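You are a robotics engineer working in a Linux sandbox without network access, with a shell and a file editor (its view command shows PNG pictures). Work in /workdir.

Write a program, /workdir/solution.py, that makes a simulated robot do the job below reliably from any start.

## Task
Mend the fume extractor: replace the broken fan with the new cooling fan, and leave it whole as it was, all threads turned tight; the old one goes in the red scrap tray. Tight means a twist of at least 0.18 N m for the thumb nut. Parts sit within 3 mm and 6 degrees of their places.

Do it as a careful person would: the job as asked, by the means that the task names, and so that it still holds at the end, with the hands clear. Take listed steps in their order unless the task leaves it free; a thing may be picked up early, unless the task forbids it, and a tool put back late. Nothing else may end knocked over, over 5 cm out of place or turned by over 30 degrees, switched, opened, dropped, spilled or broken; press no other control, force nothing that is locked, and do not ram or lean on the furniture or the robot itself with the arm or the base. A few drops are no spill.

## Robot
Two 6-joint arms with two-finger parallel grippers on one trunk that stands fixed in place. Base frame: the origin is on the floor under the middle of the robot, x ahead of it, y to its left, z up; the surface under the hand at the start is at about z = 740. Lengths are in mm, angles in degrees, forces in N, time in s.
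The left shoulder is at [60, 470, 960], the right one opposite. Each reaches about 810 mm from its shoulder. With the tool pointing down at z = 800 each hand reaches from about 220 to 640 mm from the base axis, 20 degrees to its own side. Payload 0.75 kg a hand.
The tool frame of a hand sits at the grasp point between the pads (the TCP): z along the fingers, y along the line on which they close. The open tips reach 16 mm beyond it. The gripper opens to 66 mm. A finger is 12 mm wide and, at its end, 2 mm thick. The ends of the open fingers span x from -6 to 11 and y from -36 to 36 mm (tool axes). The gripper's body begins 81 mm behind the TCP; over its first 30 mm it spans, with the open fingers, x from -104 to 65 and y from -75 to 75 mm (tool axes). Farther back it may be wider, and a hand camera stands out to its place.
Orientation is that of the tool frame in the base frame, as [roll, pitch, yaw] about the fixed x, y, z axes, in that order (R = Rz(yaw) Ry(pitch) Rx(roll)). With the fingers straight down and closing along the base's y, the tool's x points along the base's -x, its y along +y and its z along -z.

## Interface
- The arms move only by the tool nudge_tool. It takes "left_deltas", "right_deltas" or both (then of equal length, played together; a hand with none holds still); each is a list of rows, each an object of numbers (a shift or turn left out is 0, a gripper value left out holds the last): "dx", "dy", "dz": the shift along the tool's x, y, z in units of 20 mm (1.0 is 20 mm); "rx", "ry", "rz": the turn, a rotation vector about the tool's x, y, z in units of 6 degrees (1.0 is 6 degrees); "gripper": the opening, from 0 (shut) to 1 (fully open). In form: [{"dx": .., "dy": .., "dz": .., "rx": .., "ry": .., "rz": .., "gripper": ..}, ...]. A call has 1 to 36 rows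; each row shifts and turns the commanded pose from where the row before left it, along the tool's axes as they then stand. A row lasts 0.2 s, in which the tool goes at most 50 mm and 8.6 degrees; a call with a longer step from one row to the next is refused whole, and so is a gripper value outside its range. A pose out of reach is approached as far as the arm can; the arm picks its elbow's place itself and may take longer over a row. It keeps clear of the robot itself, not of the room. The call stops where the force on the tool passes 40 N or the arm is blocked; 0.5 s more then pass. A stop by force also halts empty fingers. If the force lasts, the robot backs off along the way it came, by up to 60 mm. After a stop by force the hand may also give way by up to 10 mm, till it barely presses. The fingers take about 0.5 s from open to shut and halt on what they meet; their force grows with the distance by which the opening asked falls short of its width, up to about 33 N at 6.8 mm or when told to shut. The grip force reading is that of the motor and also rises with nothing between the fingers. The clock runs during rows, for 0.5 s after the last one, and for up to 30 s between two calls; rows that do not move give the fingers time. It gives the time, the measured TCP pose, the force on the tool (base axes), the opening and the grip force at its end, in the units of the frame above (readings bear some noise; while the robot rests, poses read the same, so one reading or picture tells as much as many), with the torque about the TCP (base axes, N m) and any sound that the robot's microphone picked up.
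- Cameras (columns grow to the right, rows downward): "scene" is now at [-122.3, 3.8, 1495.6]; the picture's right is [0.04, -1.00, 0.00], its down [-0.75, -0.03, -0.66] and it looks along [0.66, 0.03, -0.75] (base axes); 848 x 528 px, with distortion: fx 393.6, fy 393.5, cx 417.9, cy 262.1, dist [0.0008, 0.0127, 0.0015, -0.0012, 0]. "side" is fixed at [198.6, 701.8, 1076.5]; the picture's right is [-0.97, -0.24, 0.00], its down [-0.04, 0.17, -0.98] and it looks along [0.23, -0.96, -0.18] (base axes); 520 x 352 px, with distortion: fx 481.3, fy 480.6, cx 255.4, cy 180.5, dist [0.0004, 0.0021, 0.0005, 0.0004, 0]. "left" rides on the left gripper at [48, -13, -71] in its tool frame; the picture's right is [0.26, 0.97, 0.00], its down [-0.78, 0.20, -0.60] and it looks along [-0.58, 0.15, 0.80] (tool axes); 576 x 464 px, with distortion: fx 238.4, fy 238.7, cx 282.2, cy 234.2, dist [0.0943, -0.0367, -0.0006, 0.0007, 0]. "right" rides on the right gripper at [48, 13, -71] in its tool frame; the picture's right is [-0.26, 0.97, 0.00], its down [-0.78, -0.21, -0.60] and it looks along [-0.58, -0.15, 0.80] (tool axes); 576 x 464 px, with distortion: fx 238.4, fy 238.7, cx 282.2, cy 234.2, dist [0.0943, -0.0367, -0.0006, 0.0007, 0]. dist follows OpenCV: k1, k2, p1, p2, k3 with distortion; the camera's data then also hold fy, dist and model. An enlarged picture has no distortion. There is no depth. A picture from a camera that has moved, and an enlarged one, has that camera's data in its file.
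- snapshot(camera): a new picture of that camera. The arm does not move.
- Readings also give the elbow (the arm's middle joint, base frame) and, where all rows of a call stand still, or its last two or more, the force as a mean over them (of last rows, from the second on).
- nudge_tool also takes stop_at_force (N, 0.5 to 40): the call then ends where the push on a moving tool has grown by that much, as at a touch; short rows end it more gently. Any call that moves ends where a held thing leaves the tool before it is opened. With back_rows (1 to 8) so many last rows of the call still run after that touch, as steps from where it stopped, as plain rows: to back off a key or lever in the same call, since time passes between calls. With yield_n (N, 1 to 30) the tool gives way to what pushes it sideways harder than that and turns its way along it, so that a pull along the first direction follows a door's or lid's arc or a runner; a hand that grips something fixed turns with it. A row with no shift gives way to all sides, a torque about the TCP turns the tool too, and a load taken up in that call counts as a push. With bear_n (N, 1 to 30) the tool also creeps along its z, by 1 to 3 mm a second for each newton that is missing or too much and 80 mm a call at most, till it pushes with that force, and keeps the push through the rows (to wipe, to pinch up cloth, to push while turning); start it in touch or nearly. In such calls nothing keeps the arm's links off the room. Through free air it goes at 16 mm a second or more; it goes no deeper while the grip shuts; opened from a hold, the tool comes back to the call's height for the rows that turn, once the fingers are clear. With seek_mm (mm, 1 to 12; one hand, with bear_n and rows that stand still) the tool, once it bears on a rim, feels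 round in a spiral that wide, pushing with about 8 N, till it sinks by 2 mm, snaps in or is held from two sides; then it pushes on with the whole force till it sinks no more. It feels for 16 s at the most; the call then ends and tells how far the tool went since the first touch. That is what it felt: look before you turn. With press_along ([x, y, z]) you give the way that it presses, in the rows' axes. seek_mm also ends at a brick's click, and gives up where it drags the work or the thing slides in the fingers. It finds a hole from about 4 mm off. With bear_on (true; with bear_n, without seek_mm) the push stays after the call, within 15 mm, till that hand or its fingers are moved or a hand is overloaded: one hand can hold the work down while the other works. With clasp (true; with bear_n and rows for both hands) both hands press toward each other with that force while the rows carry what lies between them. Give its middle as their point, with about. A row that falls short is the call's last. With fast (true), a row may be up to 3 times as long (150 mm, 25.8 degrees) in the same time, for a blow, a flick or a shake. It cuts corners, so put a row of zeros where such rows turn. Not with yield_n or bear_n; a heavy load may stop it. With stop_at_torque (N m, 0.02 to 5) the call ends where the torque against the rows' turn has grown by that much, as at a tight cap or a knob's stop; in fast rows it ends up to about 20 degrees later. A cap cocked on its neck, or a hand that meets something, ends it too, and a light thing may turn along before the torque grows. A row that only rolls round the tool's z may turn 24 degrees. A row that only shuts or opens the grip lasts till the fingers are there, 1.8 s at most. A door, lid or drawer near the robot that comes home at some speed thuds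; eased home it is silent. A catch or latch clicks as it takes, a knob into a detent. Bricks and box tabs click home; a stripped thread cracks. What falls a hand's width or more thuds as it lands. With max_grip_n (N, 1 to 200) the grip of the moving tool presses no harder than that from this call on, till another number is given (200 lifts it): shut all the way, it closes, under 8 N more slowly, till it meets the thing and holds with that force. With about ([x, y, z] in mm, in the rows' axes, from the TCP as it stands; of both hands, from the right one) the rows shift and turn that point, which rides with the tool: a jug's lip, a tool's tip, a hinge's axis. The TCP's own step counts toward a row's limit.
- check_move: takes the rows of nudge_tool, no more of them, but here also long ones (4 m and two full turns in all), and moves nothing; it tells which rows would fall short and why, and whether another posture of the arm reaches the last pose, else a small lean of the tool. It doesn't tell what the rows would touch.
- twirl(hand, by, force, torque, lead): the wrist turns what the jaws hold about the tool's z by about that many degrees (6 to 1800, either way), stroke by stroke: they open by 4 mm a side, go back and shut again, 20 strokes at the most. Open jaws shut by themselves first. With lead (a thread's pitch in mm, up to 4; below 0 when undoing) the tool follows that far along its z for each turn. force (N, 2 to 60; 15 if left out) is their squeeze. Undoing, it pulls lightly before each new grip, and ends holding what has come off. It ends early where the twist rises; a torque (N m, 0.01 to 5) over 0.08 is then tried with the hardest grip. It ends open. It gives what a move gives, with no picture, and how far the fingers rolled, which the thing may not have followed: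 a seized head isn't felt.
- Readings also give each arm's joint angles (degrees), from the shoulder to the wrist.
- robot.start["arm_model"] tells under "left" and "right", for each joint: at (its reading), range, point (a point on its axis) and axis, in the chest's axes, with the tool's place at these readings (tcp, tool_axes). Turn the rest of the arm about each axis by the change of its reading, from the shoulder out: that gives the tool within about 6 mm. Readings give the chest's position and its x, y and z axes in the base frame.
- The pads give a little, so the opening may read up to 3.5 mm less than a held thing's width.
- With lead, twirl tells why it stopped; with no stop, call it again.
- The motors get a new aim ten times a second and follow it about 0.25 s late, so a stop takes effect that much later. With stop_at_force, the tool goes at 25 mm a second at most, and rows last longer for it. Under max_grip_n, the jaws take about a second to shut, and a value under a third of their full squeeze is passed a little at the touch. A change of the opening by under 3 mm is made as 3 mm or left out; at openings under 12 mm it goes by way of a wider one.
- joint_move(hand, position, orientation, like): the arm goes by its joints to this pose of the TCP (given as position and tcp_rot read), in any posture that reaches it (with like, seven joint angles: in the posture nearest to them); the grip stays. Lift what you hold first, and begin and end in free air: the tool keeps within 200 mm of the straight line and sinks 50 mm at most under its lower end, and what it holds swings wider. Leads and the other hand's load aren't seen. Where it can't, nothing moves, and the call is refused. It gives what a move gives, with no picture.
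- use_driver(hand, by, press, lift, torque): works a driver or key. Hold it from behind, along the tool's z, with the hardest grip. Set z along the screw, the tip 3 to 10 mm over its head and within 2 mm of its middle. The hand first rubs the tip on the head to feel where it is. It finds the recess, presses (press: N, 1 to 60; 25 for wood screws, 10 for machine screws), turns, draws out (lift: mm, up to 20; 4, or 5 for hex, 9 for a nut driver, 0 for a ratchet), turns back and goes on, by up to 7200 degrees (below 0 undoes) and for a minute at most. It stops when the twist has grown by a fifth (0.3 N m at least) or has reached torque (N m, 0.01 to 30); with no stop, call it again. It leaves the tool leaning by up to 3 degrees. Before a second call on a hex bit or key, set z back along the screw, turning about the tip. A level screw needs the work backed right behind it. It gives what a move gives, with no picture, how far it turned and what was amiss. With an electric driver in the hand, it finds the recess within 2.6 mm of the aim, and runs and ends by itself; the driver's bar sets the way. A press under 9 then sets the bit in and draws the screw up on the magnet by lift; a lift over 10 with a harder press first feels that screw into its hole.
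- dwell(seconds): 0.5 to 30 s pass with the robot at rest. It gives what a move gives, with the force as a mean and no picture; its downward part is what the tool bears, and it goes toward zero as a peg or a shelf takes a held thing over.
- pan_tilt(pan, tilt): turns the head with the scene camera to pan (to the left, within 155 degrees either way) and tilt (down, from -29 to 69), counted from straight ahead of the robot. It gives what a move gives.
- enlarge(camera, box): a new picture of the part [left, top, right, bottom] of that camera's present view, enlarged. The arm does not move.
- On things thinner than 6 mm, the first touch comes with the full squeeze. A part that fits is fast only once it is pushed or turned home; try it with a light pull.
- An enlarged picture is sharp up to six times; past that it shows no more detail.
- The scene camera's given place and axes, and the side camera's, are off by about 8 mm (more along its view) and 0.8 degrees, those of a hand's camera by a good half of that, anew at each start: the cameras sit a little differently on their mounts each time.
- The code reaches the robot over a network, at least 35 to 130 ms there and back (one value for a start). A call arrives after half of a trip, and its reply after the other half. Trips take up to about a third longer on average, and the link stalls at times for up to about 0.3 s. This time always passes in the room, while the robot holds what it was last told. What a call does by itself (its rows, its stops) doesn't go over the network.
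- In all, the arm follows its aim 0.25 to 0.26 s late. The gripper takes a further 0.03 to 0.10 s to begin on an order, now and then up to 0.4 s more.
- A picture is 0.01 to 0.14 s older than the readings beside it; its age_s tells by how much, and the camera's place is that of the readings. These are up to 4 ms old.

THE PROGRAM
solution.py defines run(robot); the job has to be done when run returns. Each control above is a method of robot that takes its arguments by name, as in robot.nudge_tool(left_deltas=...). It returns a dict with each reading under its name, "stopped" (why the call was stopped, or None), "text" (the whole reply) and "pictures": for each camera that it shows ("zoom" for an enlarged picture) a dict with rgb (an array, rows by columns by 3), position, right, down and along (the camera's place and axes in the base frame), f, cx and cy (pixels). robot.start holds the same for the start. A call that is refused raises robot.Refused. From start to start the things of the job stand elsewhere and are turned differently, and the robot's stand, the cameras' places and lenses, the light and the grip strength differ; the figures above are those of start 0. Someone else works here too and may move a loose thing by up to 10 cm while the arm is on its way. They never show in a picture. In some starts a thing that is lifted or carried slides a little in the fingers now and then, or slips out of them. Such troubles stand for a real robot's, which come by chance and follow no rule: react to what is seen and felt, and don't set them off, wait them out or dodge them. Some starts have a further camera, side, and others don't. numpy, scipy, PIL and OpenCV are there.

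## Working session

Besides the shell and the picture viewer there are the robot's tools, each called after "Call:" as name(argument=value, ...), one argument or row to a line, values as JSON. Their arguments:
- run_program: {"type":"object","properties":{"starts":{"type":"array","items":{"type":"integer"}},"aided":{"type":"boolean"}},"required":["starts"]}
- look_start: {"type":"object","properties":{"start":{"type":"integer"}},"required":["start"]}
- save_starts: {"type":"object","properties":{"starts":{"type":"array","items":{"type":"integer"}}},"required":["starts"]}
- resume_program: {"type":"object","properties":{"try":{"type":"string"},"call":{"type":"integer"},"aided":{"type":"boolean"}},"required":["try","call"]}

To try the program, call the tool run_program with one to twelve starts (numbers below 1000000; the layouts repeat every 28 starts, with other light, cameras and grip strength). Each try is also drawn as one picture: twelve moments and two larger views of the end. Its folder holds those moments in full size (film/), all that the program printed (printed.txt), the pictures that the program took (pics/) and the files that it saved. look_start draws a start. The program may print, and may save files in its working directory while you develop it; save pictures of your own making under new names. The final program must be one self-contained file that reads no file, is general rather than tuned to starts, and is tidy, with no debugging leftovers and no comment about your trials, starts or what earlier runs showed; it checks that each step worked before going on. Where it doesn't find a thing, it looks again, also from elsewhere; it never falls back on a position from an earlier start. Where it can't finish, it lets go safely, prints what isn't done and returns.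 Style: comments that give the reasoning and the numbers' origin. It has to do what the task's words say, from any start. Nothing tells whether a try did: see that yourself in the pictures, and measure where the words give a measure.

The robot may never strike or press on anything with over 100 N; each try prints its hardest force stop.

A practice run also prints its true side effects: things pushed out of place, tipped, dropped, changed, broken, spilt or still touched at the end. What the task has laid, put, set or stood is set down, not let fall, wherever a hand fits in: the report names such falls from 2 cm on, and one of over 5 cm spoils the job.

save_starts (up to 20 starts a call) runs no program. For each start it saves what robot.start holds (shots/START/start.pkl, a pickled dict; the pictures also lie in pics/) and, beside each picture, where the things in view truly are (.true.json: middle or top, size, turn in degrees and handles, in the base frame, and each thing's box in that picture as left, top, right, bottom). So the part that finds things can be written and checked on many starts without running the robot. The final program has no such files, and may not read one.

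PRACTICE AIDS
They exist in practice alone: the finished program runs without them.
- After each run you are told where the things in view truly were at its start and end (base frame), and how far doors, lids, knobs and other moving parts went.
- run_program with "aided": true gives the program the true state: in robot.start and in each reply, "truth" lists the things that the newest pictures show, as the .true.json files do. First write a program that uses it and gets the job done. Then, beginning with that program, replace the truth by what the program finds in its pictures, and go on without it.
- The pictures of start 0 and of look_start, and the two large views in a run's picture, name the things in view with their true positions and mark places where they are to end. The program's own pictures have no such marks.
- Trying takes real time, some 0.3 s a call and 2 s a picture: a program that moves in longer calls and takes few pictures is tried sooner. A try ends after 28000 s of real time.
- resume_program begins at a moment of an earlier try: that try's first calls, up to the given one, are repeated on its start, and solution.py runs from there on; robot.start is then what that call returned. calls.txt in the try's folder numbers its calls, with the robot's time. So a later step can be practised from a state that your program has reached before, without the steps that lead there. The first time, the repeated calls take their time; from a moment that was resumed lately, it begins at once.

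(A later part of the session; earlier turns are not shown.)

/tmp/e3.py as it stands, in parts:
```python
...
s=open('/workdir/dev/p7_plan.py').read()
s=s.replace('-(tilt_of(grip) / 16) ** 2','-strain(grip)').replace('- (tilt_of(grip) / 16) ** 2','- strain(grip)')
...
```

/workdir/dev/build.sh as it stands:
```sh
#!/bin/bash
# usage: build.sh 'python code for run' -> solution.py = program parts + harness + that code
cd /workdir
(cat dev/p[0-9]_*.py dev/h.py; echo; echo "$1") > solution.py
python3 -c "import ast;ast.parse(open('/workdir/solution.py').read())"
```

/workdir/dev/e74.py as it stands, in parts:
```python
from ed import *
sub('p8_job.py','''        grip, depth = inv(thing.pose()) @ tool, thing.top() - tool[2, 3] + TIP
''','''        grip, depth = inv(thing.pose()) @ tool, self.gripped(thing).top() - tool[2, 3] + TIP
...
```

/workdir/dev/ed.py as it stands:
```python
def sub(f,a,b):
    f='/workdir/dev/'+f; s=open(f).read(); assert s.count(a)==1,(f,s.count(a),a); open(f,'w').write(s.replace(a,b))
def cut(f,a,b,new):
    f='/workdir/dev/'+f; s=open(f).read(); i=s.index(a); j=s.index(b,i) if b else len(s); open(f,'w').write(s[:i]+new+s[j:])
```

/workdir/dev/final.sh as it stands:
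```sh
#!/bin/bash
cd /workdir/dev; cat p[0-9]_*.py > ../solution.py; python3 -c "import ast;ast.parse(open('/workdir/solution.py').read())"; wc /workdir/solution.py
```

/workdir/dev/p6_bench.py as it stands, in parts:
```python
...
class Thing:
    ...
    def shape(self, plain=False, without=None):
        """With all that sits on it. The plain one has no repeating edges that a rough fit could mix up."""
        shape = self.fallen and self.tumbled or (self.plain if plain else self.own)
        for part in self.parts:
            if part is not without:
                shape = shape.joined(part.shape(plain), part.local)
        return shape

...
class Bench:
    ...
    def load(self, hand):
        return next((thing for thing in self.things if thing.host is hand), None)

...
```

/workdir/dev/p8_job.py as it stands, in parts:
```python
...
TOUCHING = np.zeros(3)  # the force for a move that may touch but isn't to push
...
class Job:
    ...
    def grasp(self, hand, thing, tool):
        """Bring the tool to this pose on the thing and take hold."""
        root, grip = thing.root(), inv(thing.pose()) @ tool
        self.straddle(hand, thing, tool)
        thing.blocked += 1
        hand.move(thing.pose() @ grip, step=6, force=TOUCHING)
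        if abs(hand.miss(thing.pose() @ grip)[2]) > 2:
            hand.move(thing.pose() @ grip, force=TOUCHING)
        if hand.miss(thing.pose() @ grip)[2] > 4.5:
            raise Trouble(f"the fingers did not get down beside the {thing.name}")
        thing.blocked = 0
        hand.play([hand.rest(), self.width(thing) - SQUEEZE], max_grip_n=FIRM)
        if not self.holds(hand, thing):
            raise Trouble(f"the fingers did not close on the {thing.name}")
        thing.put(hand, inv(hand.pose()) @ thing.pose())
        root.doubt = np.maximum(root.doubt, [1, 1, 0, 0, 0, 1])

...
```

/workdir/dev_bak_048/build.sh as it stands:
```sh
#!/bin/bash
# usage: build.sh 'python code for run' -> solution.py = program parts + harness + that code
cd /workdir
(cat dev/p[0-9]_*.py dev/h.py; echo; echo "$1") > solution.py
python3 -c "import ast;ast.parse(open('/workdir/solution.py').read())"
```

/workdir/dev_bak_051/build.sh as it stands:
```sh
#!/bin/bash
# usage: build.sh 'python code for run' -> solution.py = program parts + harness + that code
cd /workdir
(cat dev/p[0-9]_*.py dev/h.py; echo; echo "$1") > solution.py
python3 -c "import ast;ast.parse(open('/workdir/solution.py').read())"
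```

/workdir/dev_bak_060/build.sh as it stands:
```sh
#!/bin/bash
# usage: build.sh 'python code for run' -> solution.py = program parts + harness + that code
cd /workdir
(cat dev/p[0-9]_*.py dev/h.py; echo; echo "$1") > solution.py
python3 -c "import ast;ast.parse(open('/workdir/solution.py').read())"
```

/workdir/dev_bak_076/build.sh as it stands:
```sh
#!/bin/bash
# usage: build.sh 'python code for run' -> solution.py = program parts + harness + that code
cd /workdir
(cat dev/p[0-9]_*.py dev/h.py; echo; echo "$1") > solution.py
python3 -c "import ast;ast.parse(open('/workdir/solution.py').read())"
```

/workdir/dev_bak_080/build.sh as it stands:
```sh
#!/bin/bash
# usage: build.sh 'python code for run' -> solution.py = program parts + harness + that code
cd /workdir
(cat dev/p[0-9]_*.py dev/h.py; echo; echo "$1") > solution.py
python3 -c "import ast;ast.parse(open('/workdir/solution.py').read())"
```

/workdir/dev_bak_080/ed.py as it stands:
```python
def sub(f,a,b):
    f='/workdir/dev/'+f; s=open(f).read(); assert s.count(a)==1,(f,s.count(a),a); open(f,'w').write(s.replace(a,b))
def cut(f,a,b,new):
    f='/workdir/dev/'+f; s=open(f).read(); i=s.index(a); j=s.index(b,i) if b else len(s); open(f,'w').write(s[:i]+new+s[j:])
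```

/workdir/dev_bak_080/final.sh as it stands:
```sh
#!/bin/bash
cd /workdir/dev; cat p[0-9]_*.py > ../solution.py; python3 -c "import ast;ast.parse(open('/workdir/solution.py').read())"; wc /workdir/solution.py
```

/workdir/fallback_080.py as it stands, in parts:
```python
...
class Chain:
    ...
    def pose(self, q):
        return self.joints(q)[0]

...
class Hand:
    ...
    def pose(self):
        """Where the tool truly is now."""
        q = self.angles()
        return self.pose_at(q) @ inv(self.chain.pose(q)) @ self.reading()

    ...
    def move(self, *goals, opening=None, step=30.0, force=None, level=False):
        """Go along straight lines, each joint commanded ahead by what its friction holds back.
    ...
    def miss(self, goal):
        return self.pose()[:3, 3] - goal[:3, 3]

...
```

View /tmp/a.png

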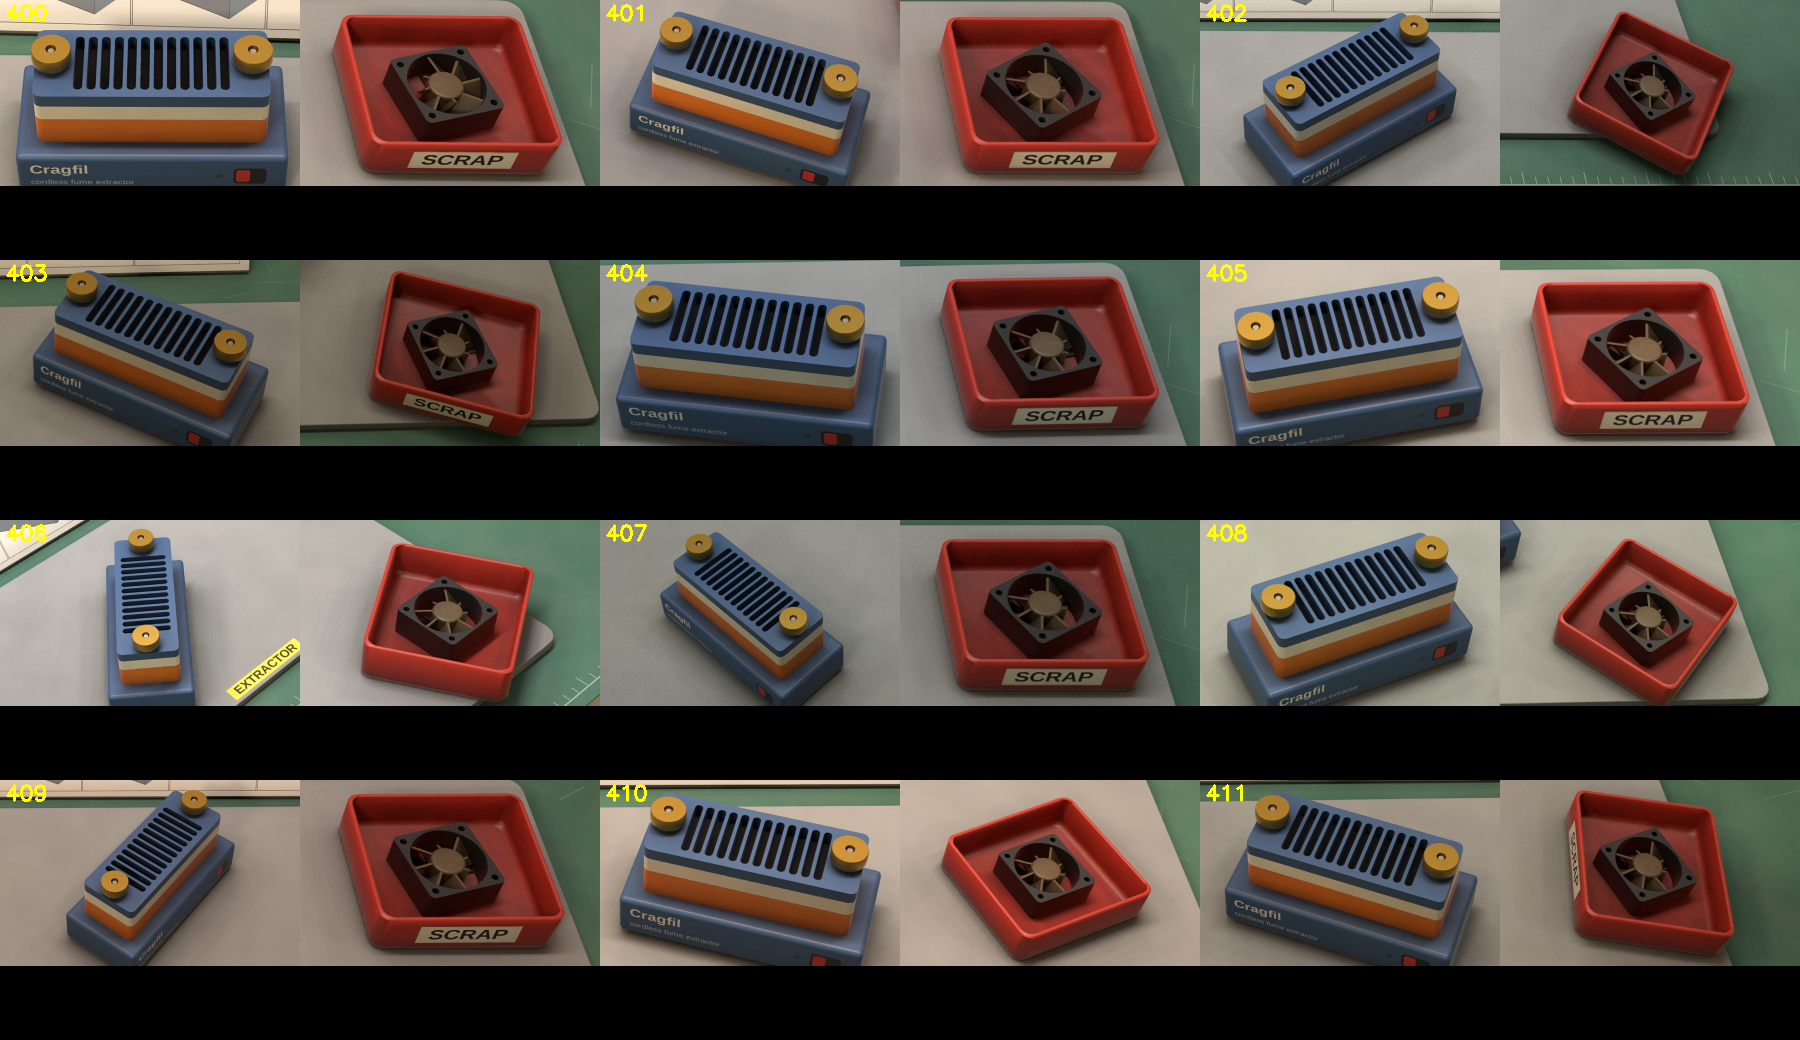

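```bash
cd /workdir/dev; ./build.sh 'def run(robot): run_steps(robot,last=9)'
```

```text
(no output)
```

Call:
run_program(
  starts=[408],
  aided=true,
)

```text
start 408: the program ran to its end; ended at 474 s after 262 calls; force stops 0; side effects: none; picture: runs/081_start408/film.png
truly, at the start (base frame, mm): fume extractor base middle [480.0, -95.0, 797.0], turned -67.0 degrees; cooling fan middle [343.0, -135.0, 758.0], turned 0.0 degrees; fan shroud middle [480.0, -95.0, 800.0], turned -67.0 degrees; carbon filter middle [480.0, -95.0, 818.0], turned -67.0 degrees; intake grille middle [480.0, -95.0, 830.0], turned -67.0 degrees; thumb nut middle [455.0, -35.0, 842.0], turned -67.0 degrees; thumb nut middle [505.0, -155.0, 842.0], turned -67.0 degrees; red scrap tray top [409.0, -283.0, 752.0], turned 139.0 degrees; red scrap tray middle [409.0, -283.0, 763.0], turned 139.0 degrees; grey parts board middle [490.0, -48.0, 744.0], turned -89.0 degrees; fume extractor leaflet middle [765.0, -40.0, 873.0], turned -90.0 degrees
truly, at the end (base frame, mm): fume extractor base middle [403.0, -21.0, 797.0], turned -66.0 degrees; cooling fan middle [393.0, 3.0, 798.0], turned -66.0 degrees; cooling fan middle [414.0, -44.0, 798.0], turned -65.0 degrees; fan shroud middle [404.0, -22.0, 800.0], turned -66.0 degrees; carbon filter middle [404.0, -22.0, 818.0], turned -66.0 degrees; intake grille middle [404.0, -21.0, 830.0], turned -66.0 degrees; thumb nut middle [383.0, 161.0, 755.0], turned 114.0 degrees; thumb nut middle [552.0, -257.0, 755.0], turned 12.0 degrees; broken fan middle [409.0, -283.0, 762.0], turned -146.0 degrees; red scrap tray top [409.0, -282.0, 752.0], turned 139.0 degrees; grey parts board middle [490.0, -48.0,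 744.0], turned -89.0 degrees; red scrap tray middle [409.0, -282.0, 763.0], turned 139.0 degrees; fume extractor leaflet middle [765.0, -40.0, 873.0], turned -90.0 degrees; orange cloth middle [704.0, 427.0, 766.0], its own corners [[590.0, 469.0, 741.0], [730.0, 443.0, 741.0], [846.0, 349.0, 741.0], [648.0, 468.0, 800.0]], 19% lying open
all done 262
```

```bash
cd /workdir; cp fallback_080.py solution.py; cat runs/081_start408/printed.txt; grep -n "Trouble" runs/081_start408/log.txt | head
```

```text
all done 262
```

```bash
cd /workdir/runs/080_start408; grep -n joint_move calls.txt | head -30 | tr '\n' ';'; echo; python3 - <<'E'
import glob,json
for f in sorted(glob.glob('pics/*.json'),key=lambda s:int(s.split('/')[1].split('_')[0])):
    d=json.load(open(f)); n=int(f.split('/')[1].split('_')[0])
    if 130<n<300: print(f[5:-5],[round(x) for x in d['position']],end=' | ')
E
```

```text
1:1 0.8 s joint_move;3:3 5.8 s joint_move;4:4 6.6 s joint_move;6:6 9.6 s joint_move;15:15 21.2 s joint_move;20:20 28.8 s joint_move;84:84 176.1 s joint_move;138:138 302.7 s joint_move;149:149 320.6 s joint_move;173:173 362.6 s joint_move;225:225 434.9 s joint_move;258:258 485.4 s joint_move;265:265 498.1 s joint_move;396:396 681.9 s joint_move;530:530 865.8 s joint_move;550:550 898.8 s joint_move;
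135_left [445, 36, 934] | 140_left [444, 38, 930] | 144_left [442, 40, 934] | 147_left [442, 39, 935] | 151_left [441, 41, 932] | 155_left [415, 0, 945] | 159_left [336, 176, 870] | 165_left [339, 176, 866] | 170_right [415, -71, 968] | 172_right [415, -70, 928] | 175_right [415, -70, 915] | 180_zoom [-121, 0, 1497] | 184_left [436, -30, 977] | 186_left [440, -30, 945] | 188_left [439, -30, 943] | 190_left [440, -31, 932] | 194_left [439, -32, 957] | 198_left [559, 83, 874] | 203_left [560, 82, 907] | 206_zoom [-121, 0, 1497] | 210_right [421, -93, 935] | 212_right [424, -94, 902] | 216_right [424, -92, 895] | 219_right [364, -298, 898] | 225_right [364, -296, 870] | 228_right [388, -142, 902] | 230_right [387, -143, 864] | 234_right [390, -144, 855] | 238_right [429, -97, 949] | 240_right [428, -98, 909] | 242_right [426, -98, 889] | 244_right [425, -93, 891] | 254_right [425, -93, 881] | 258_right [425, -92, 904] | 264_left [557, 84, 942] | 266_left [559, 83, 905] | 268_left [558, 83, 890] | 272_left [559, 84, 867] | 277_zoom [-121, 0, 1497] | 278_zoom [361, -347, 975] | 281_zoom [-121, 0, 1497] | 282_zoom [362, -347, 975] | 288_zoom [-121, 0, 1497] | 289_zoom [363, -346, 975] | 299_left [344, 154, 896] | 
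```

```bash
cd /workdir/runs/080_start408; sed -n 136,152p calls.txt | tr '\n' ';'; python3 - <<'E'
import cv2,numpy as np
a=[cv2.imread('pics/%s_right.png'%n) for n in (172,175)]+[cv2.imread('pics/180_zoom.png')]
a=[cv2.resize(x,None,fx=520/x.shape[0],fy=520/x.shape[0]) for x in a]
cv2.imwrite('/tmp/a.png',np.hstack(a))
E
```

```text
136 298.0 s snapshot;137 301.9 s nudge_tool;138 302.7 s joint_move;139 307.1 s nudge_tool;140 308.0 s nudge_tool;141 308.1 s snapshot;142 310.0 s nudge_tool;143 310.1 s snapshot;144 311.6 s nudge_tool;145 311.6 s snapshot;146 313.8 s nudge_tool;147 314.8 s nudge_tool;148 319.8 s nudge_tool;149 320.6 s joint_move;150 320.6 s enlarge;151 329.0 s nudge_tool;152 330.0 s nudge_tool;
```

View /tmp/a.png

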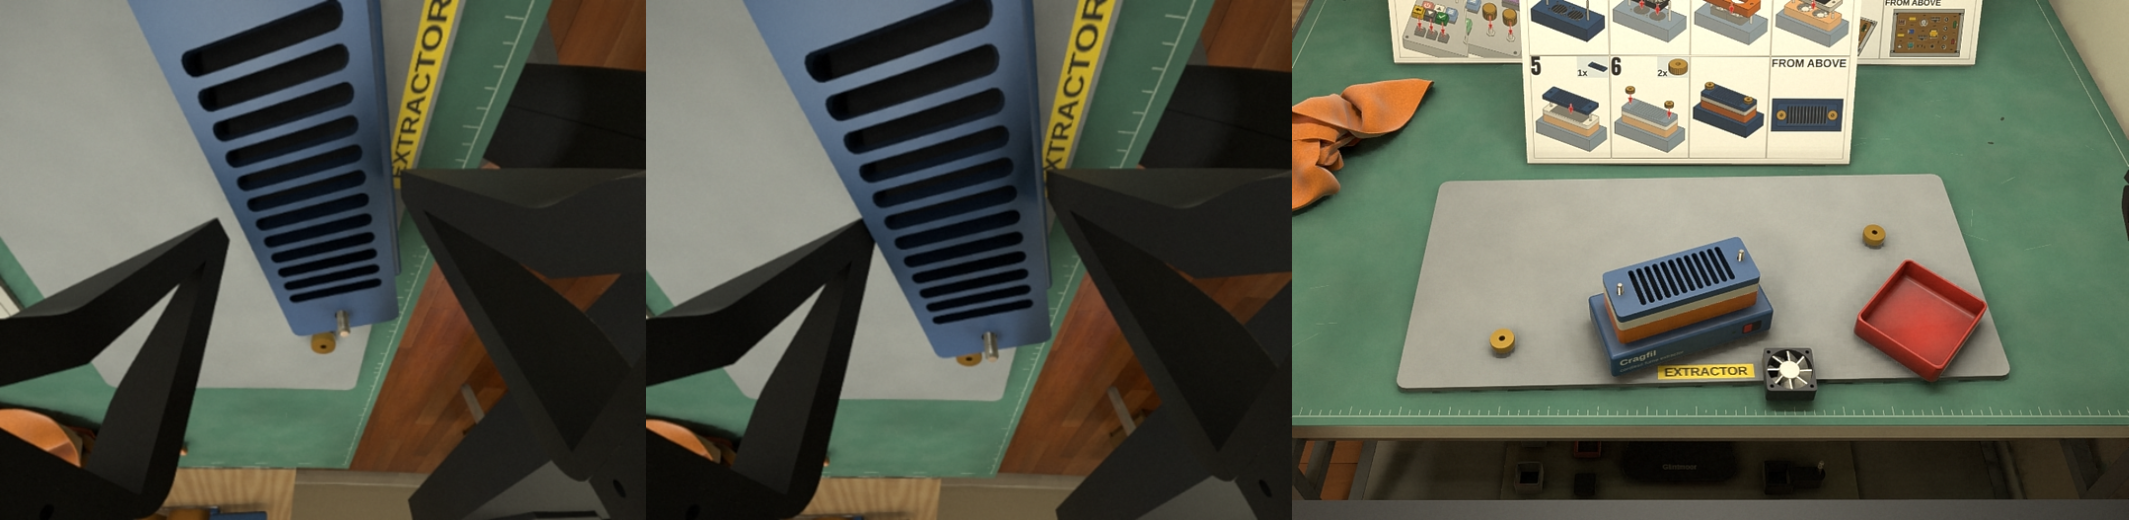

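```bash
cd /workdir; cat > solution.py <<'E'
def run(robot):
    print({k:v for k,v in robot.start.items() if k.startswith('right')})
    robot.enlarge(camera='scene',box=[350,230,520,400])
    robot.snapshot(camera='right')
    try: robot.snapshot(camera='side')
    except Exception as e: print(e)
E
```

```text
(no output)
```

Call:
resume_program(
  try="080_start408",
  call=147,
  aided=true,
)

```text
start 408: the program ran to its end; ended at 315 s after 3 calls; force stops 0; side effects: none; picture: runs/082_start408/film.png
truly, at the start (base frame, mm): fume extractor base middle [480.0, -95.0, 797.0], turned -67.0 degrees; cooling fan middle [343.0, -135.0, 758.0], turned 0.0 degrees; fan shroud middle [480.0, -95.0, 800.0], turned -67.0 degrees; carbon filter middle [480.0, -95.0, 818.0], turned -67.0 degrees; intake grille middle [480.0, -95.0, 830.0], turned -67.0 degrees; thumb nut middle [455.0, -35.0, 842.0], turned -67.0 degrees; thumb nut middle [505.0, -155.0, 842.0], turned -67.0 degrees; red scrap tray top [409.0, -283.0, 752.0], turned 139.0 degrees; red scrap tray middle [409.0, -283.0, 763.0], turned 139.0 degrees; grey parts board middle [490.0, -48.0, 744.0], turned -89.0 degrees; fume extractor leaflet middle [765.0, -40.0, 873.0], turned -90.0 degrees
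truly, at the end (base frame, mm): fume extractor base middle [411.0, -25.0, 797.0], turned -70.0 degrees; cooling fan middle [343.0, -135.0, 758.0], turned 0.0 degrees; fan shroud middle [412.0, -24.0, 800.0], turned -70.0 degrees; carbon filter middle [412.0, -24.0, 818.0], turned -70.0 degrees; intake grille middle [412.0, -24.0, 830.0], turned -70.0 degrees; thumb nut middle [384.0, 163.0, 755.0], turned 57.0 degrees; thumb nut middle [534.0, -256.0, 755.0], turned 69.0 degrees; red scrap tray top [409.0, -283.0, 752.0], turned 139.0 degrees; grey parts board middle [490.0, -47.0, 744.0], turned -89.0 degrees; red scrap tray middle [409.0, -283.0, 763.0], turned 139.0 degrees; fume extractor leaflet middle [765.0, -40.0, 873.0], turned -90.0 degrees; orange cloth middle [704.0, 427.0, 766.0], its own corners [[590.0, 469.0, 741.0], [730.0, 443.0, 741.0], [846.0, 349.0, 741.0], [648.0, 468.0, 800.0]], 19% lying open
{'right_position': [411.3, -18.4, 815.3], 'right_tcp_rot': [-179.3, -0.5, -68.5], 'right_wrist_force': [-0.9, -1.6, -2.8], 'right_torque': [0.12, -0.08, -0.02], 'right_finger_gap': 66.0, 'right_finger_force': 0.1, 'right_joint angles': [52.4, 54.6, 0.0, 48.9, -0.9, 76.1, -59.0], 'right_elbow': [230.0, -249.1, 1084.9], "right joints allow a turn about the tool's z of": [230.0, -110.0]}
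```

```bash
cd /workdir; cp fallback_080.py solution.py; cd runs/082_start408; python3 - <<'E'
import cv2,numpy as np,glob
fs=sorted(glob.glob('pics/*.png'))[-3:]; print(fs)
a=[cv2.imread(f) for f in fs]
a=[cv2.resize(x,None,fx=480/x.shape[0],fy=480/x.shape[0]) for x in a]
cv2.imwrite('/tmp/a.png',np.hstack(a))
E
```

```text
['pics/179_zoom.png', 'pics/180_right.png', 'pics/181_side.png']
```

View /tmp/a.png

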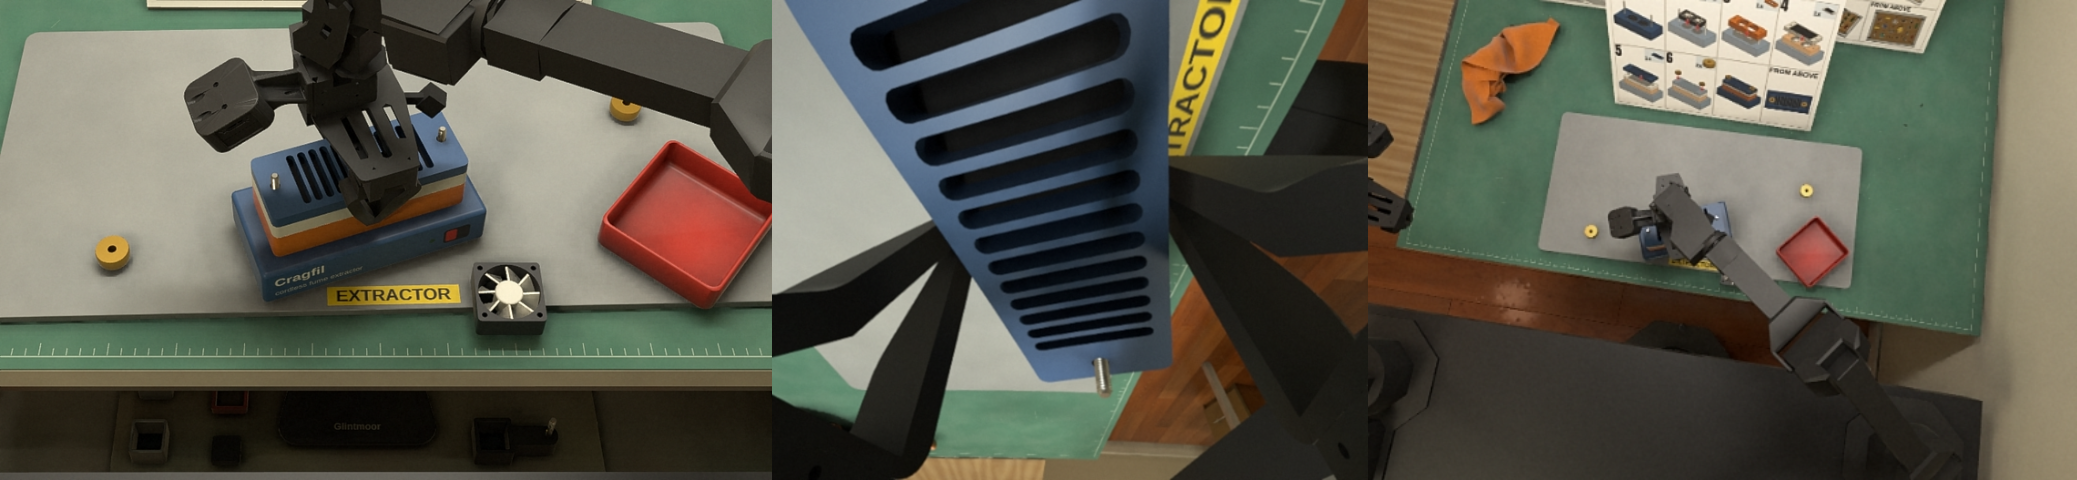

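```bash
cd /workdir/dev; cat ../runs/074_start323/printed.txt | cut -c1-200; grep -n "SABOTAGE\|STEP\|RECO\|set_down\|release\| T .*broken" ../runs/074_start323/log.txt | sed 's/  */ /g' | awk '/STEP 6/,/STEP 7/' | cut -c1-170 | head -50; cat slips.py; grep -h "slipped out" ../runs/0{51,61,62,64,67,68,70,71,79,80}_*/printed.txt 2>/dev/null | sort | uniq -c; for r in 051 061 062 064 067 068 070 071 079 080; do echo -n "$r:$(ls -d ../runs/${r}_* | wc -l)/$(grep -l 'sab ' ../runs/${r}_*/printed.txt | wc -l) "; done
```

```text
{2: 27, 3: 19, 6: 30}
Looking from elsewhere, since the right hand's camera does not show its fingers well.
[sab thumb nut 81] ! 83 ['heard: thud']
(84) Try 1 failed, since sabotage.
The thumb nut has slipped out of the hand.
[sab thumb nut 131] ! 133 ['heard: thud']
(134) Try 1 failed, since sabotage.
The thumb nut has slipped out of the hand.
[sab broken fan 183] ! 184 ['heard: thud']
(185) Try 1 failed, since sabotage.
The broken fan has slipped out of the hand.
all done 604
402:[173 374] STEP 6 put the broken fan in the scrap tray
409:[176 380] T fan[364,47,798]/-102/0 broken[354,-3,798]/-102/0
420:[182 388] T fan[364,47,798]/-101/0 broken[354,-2,816]/-101/0
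421:[182 388] set_down right scrap tray
423:[183 393] SABOTAGE broken fan travel
429: self.set_down(*self.pick(bench.old_fan, self.plan.in_tray()), bench.tray)
433: File "solution.py", line 1913, in set_down
452:[191 403] T broken[500,-285,762]/-151/0
453:[191 403] RECO broken fan [ 701.4 -244.5 762. ] False [(77, 0.48, 32, 817), (67, 0.42, 92, 759), (60, 0.39, 54, 856)]
454:[192 403] RECO broken fan [ 521.3 -279.6 762. ] [ 513. -280.3 761.3 29.1 0.7] [(124, 0.78, 0, 752), (71, 0.44, 56, 747), (64, 0.46, 23, 817)]
472:[204 434] T broken[501,-285,780]/-151/0
473:[204 434] set_down right scrap tray
480:[207 441] T broken[499,-283,820]/120/0
483:[209 446] release right broken fan scrap tray
488:[212 449] T broken[504,-285,762]/120/0
492:[213 451] STEP 7 fit the new fan
import glob,re,os,sys,collections
first=int(sys.argv[1]) if len(sys.argv)>1 else 30
tot=collections.Counter()
for d in sorted(glob.glob('/workdir/runs/*_start*')):
    n=int(os.path.basename(d)[:3])
    if n<first: continue
    if os.path.exists(d+'/log.txt'):
        L=open(d+'/log.txt').read()
        if 'SABOTAGE' in L: continue
        step=None; ev=[]; steps=0
        for l in L.split('\n'):
            m=re.search(r'STEP (\d+)',l)
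            if m: step=int(m.group(1)); steps+=1
            if l.startswith('[') and 'left the tool' in l: ev.append('s%d@%s'%(step,l[1:].split()[0]))
            if l.startswith('Trouble') and ('apart' in l or 'sit in' in l): ev.append('s%d:%s'%(step,l[13:25]))
        if steps>=9: tot[n]+=1
    else:
        P=open(d+'/printed.txt').read(); ev=re.findall('left the tool|come apart|sit in the',P); tot[n]+=1
    if ev: print(os.path.basename(d),ev)
print(tot)
      2 The cover has slipped out of the hand.
     18 The thumb nut has slipped out of the hand.
051:12/0 061:12/0 062:12/0 064:12/0 067:12/0 068:12/0 070:12/0 071:12/0 079:12/0 080:12/0 
```

```bash
cd /workdir/dev; cat > e76.py <<'E'
from ed import *
sub('p8_job.py','''        if abs(hand.miss(thing.pose() @ grip)[2]) > 2:
            hand.move(thing.pose() @ grip, force=TOUCHING)
''','''        for _ in range(2):  # a correction that turns the joints back may overshoot
            if abs(hand.miss(thing.pose() @ grip)[2]) > 2:
                hand.move(thing.pose() @ grip, force=TOUCHING)
''')
E
python3 e76.py; ./final.sh; diff ../solution.py ../fallback_080.py
```

```text
  2443  15892 126636 /workdir/solution.py
1848,1850c1848,1849
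<         for _ in range(2):  # a correction that turns the joints back may overshoot
<             if abs(hand.miss(thing.pose() @ grip)[2]) > 2:
<                 hand.move(thing.pose() @ grip, force=TOUCHING)
---
>         if abs(hand.miss(thing.pose() @ grip)[2]) > 2:
>             hand.move(thing.pose() @ grip, force=TOUCHING)
```

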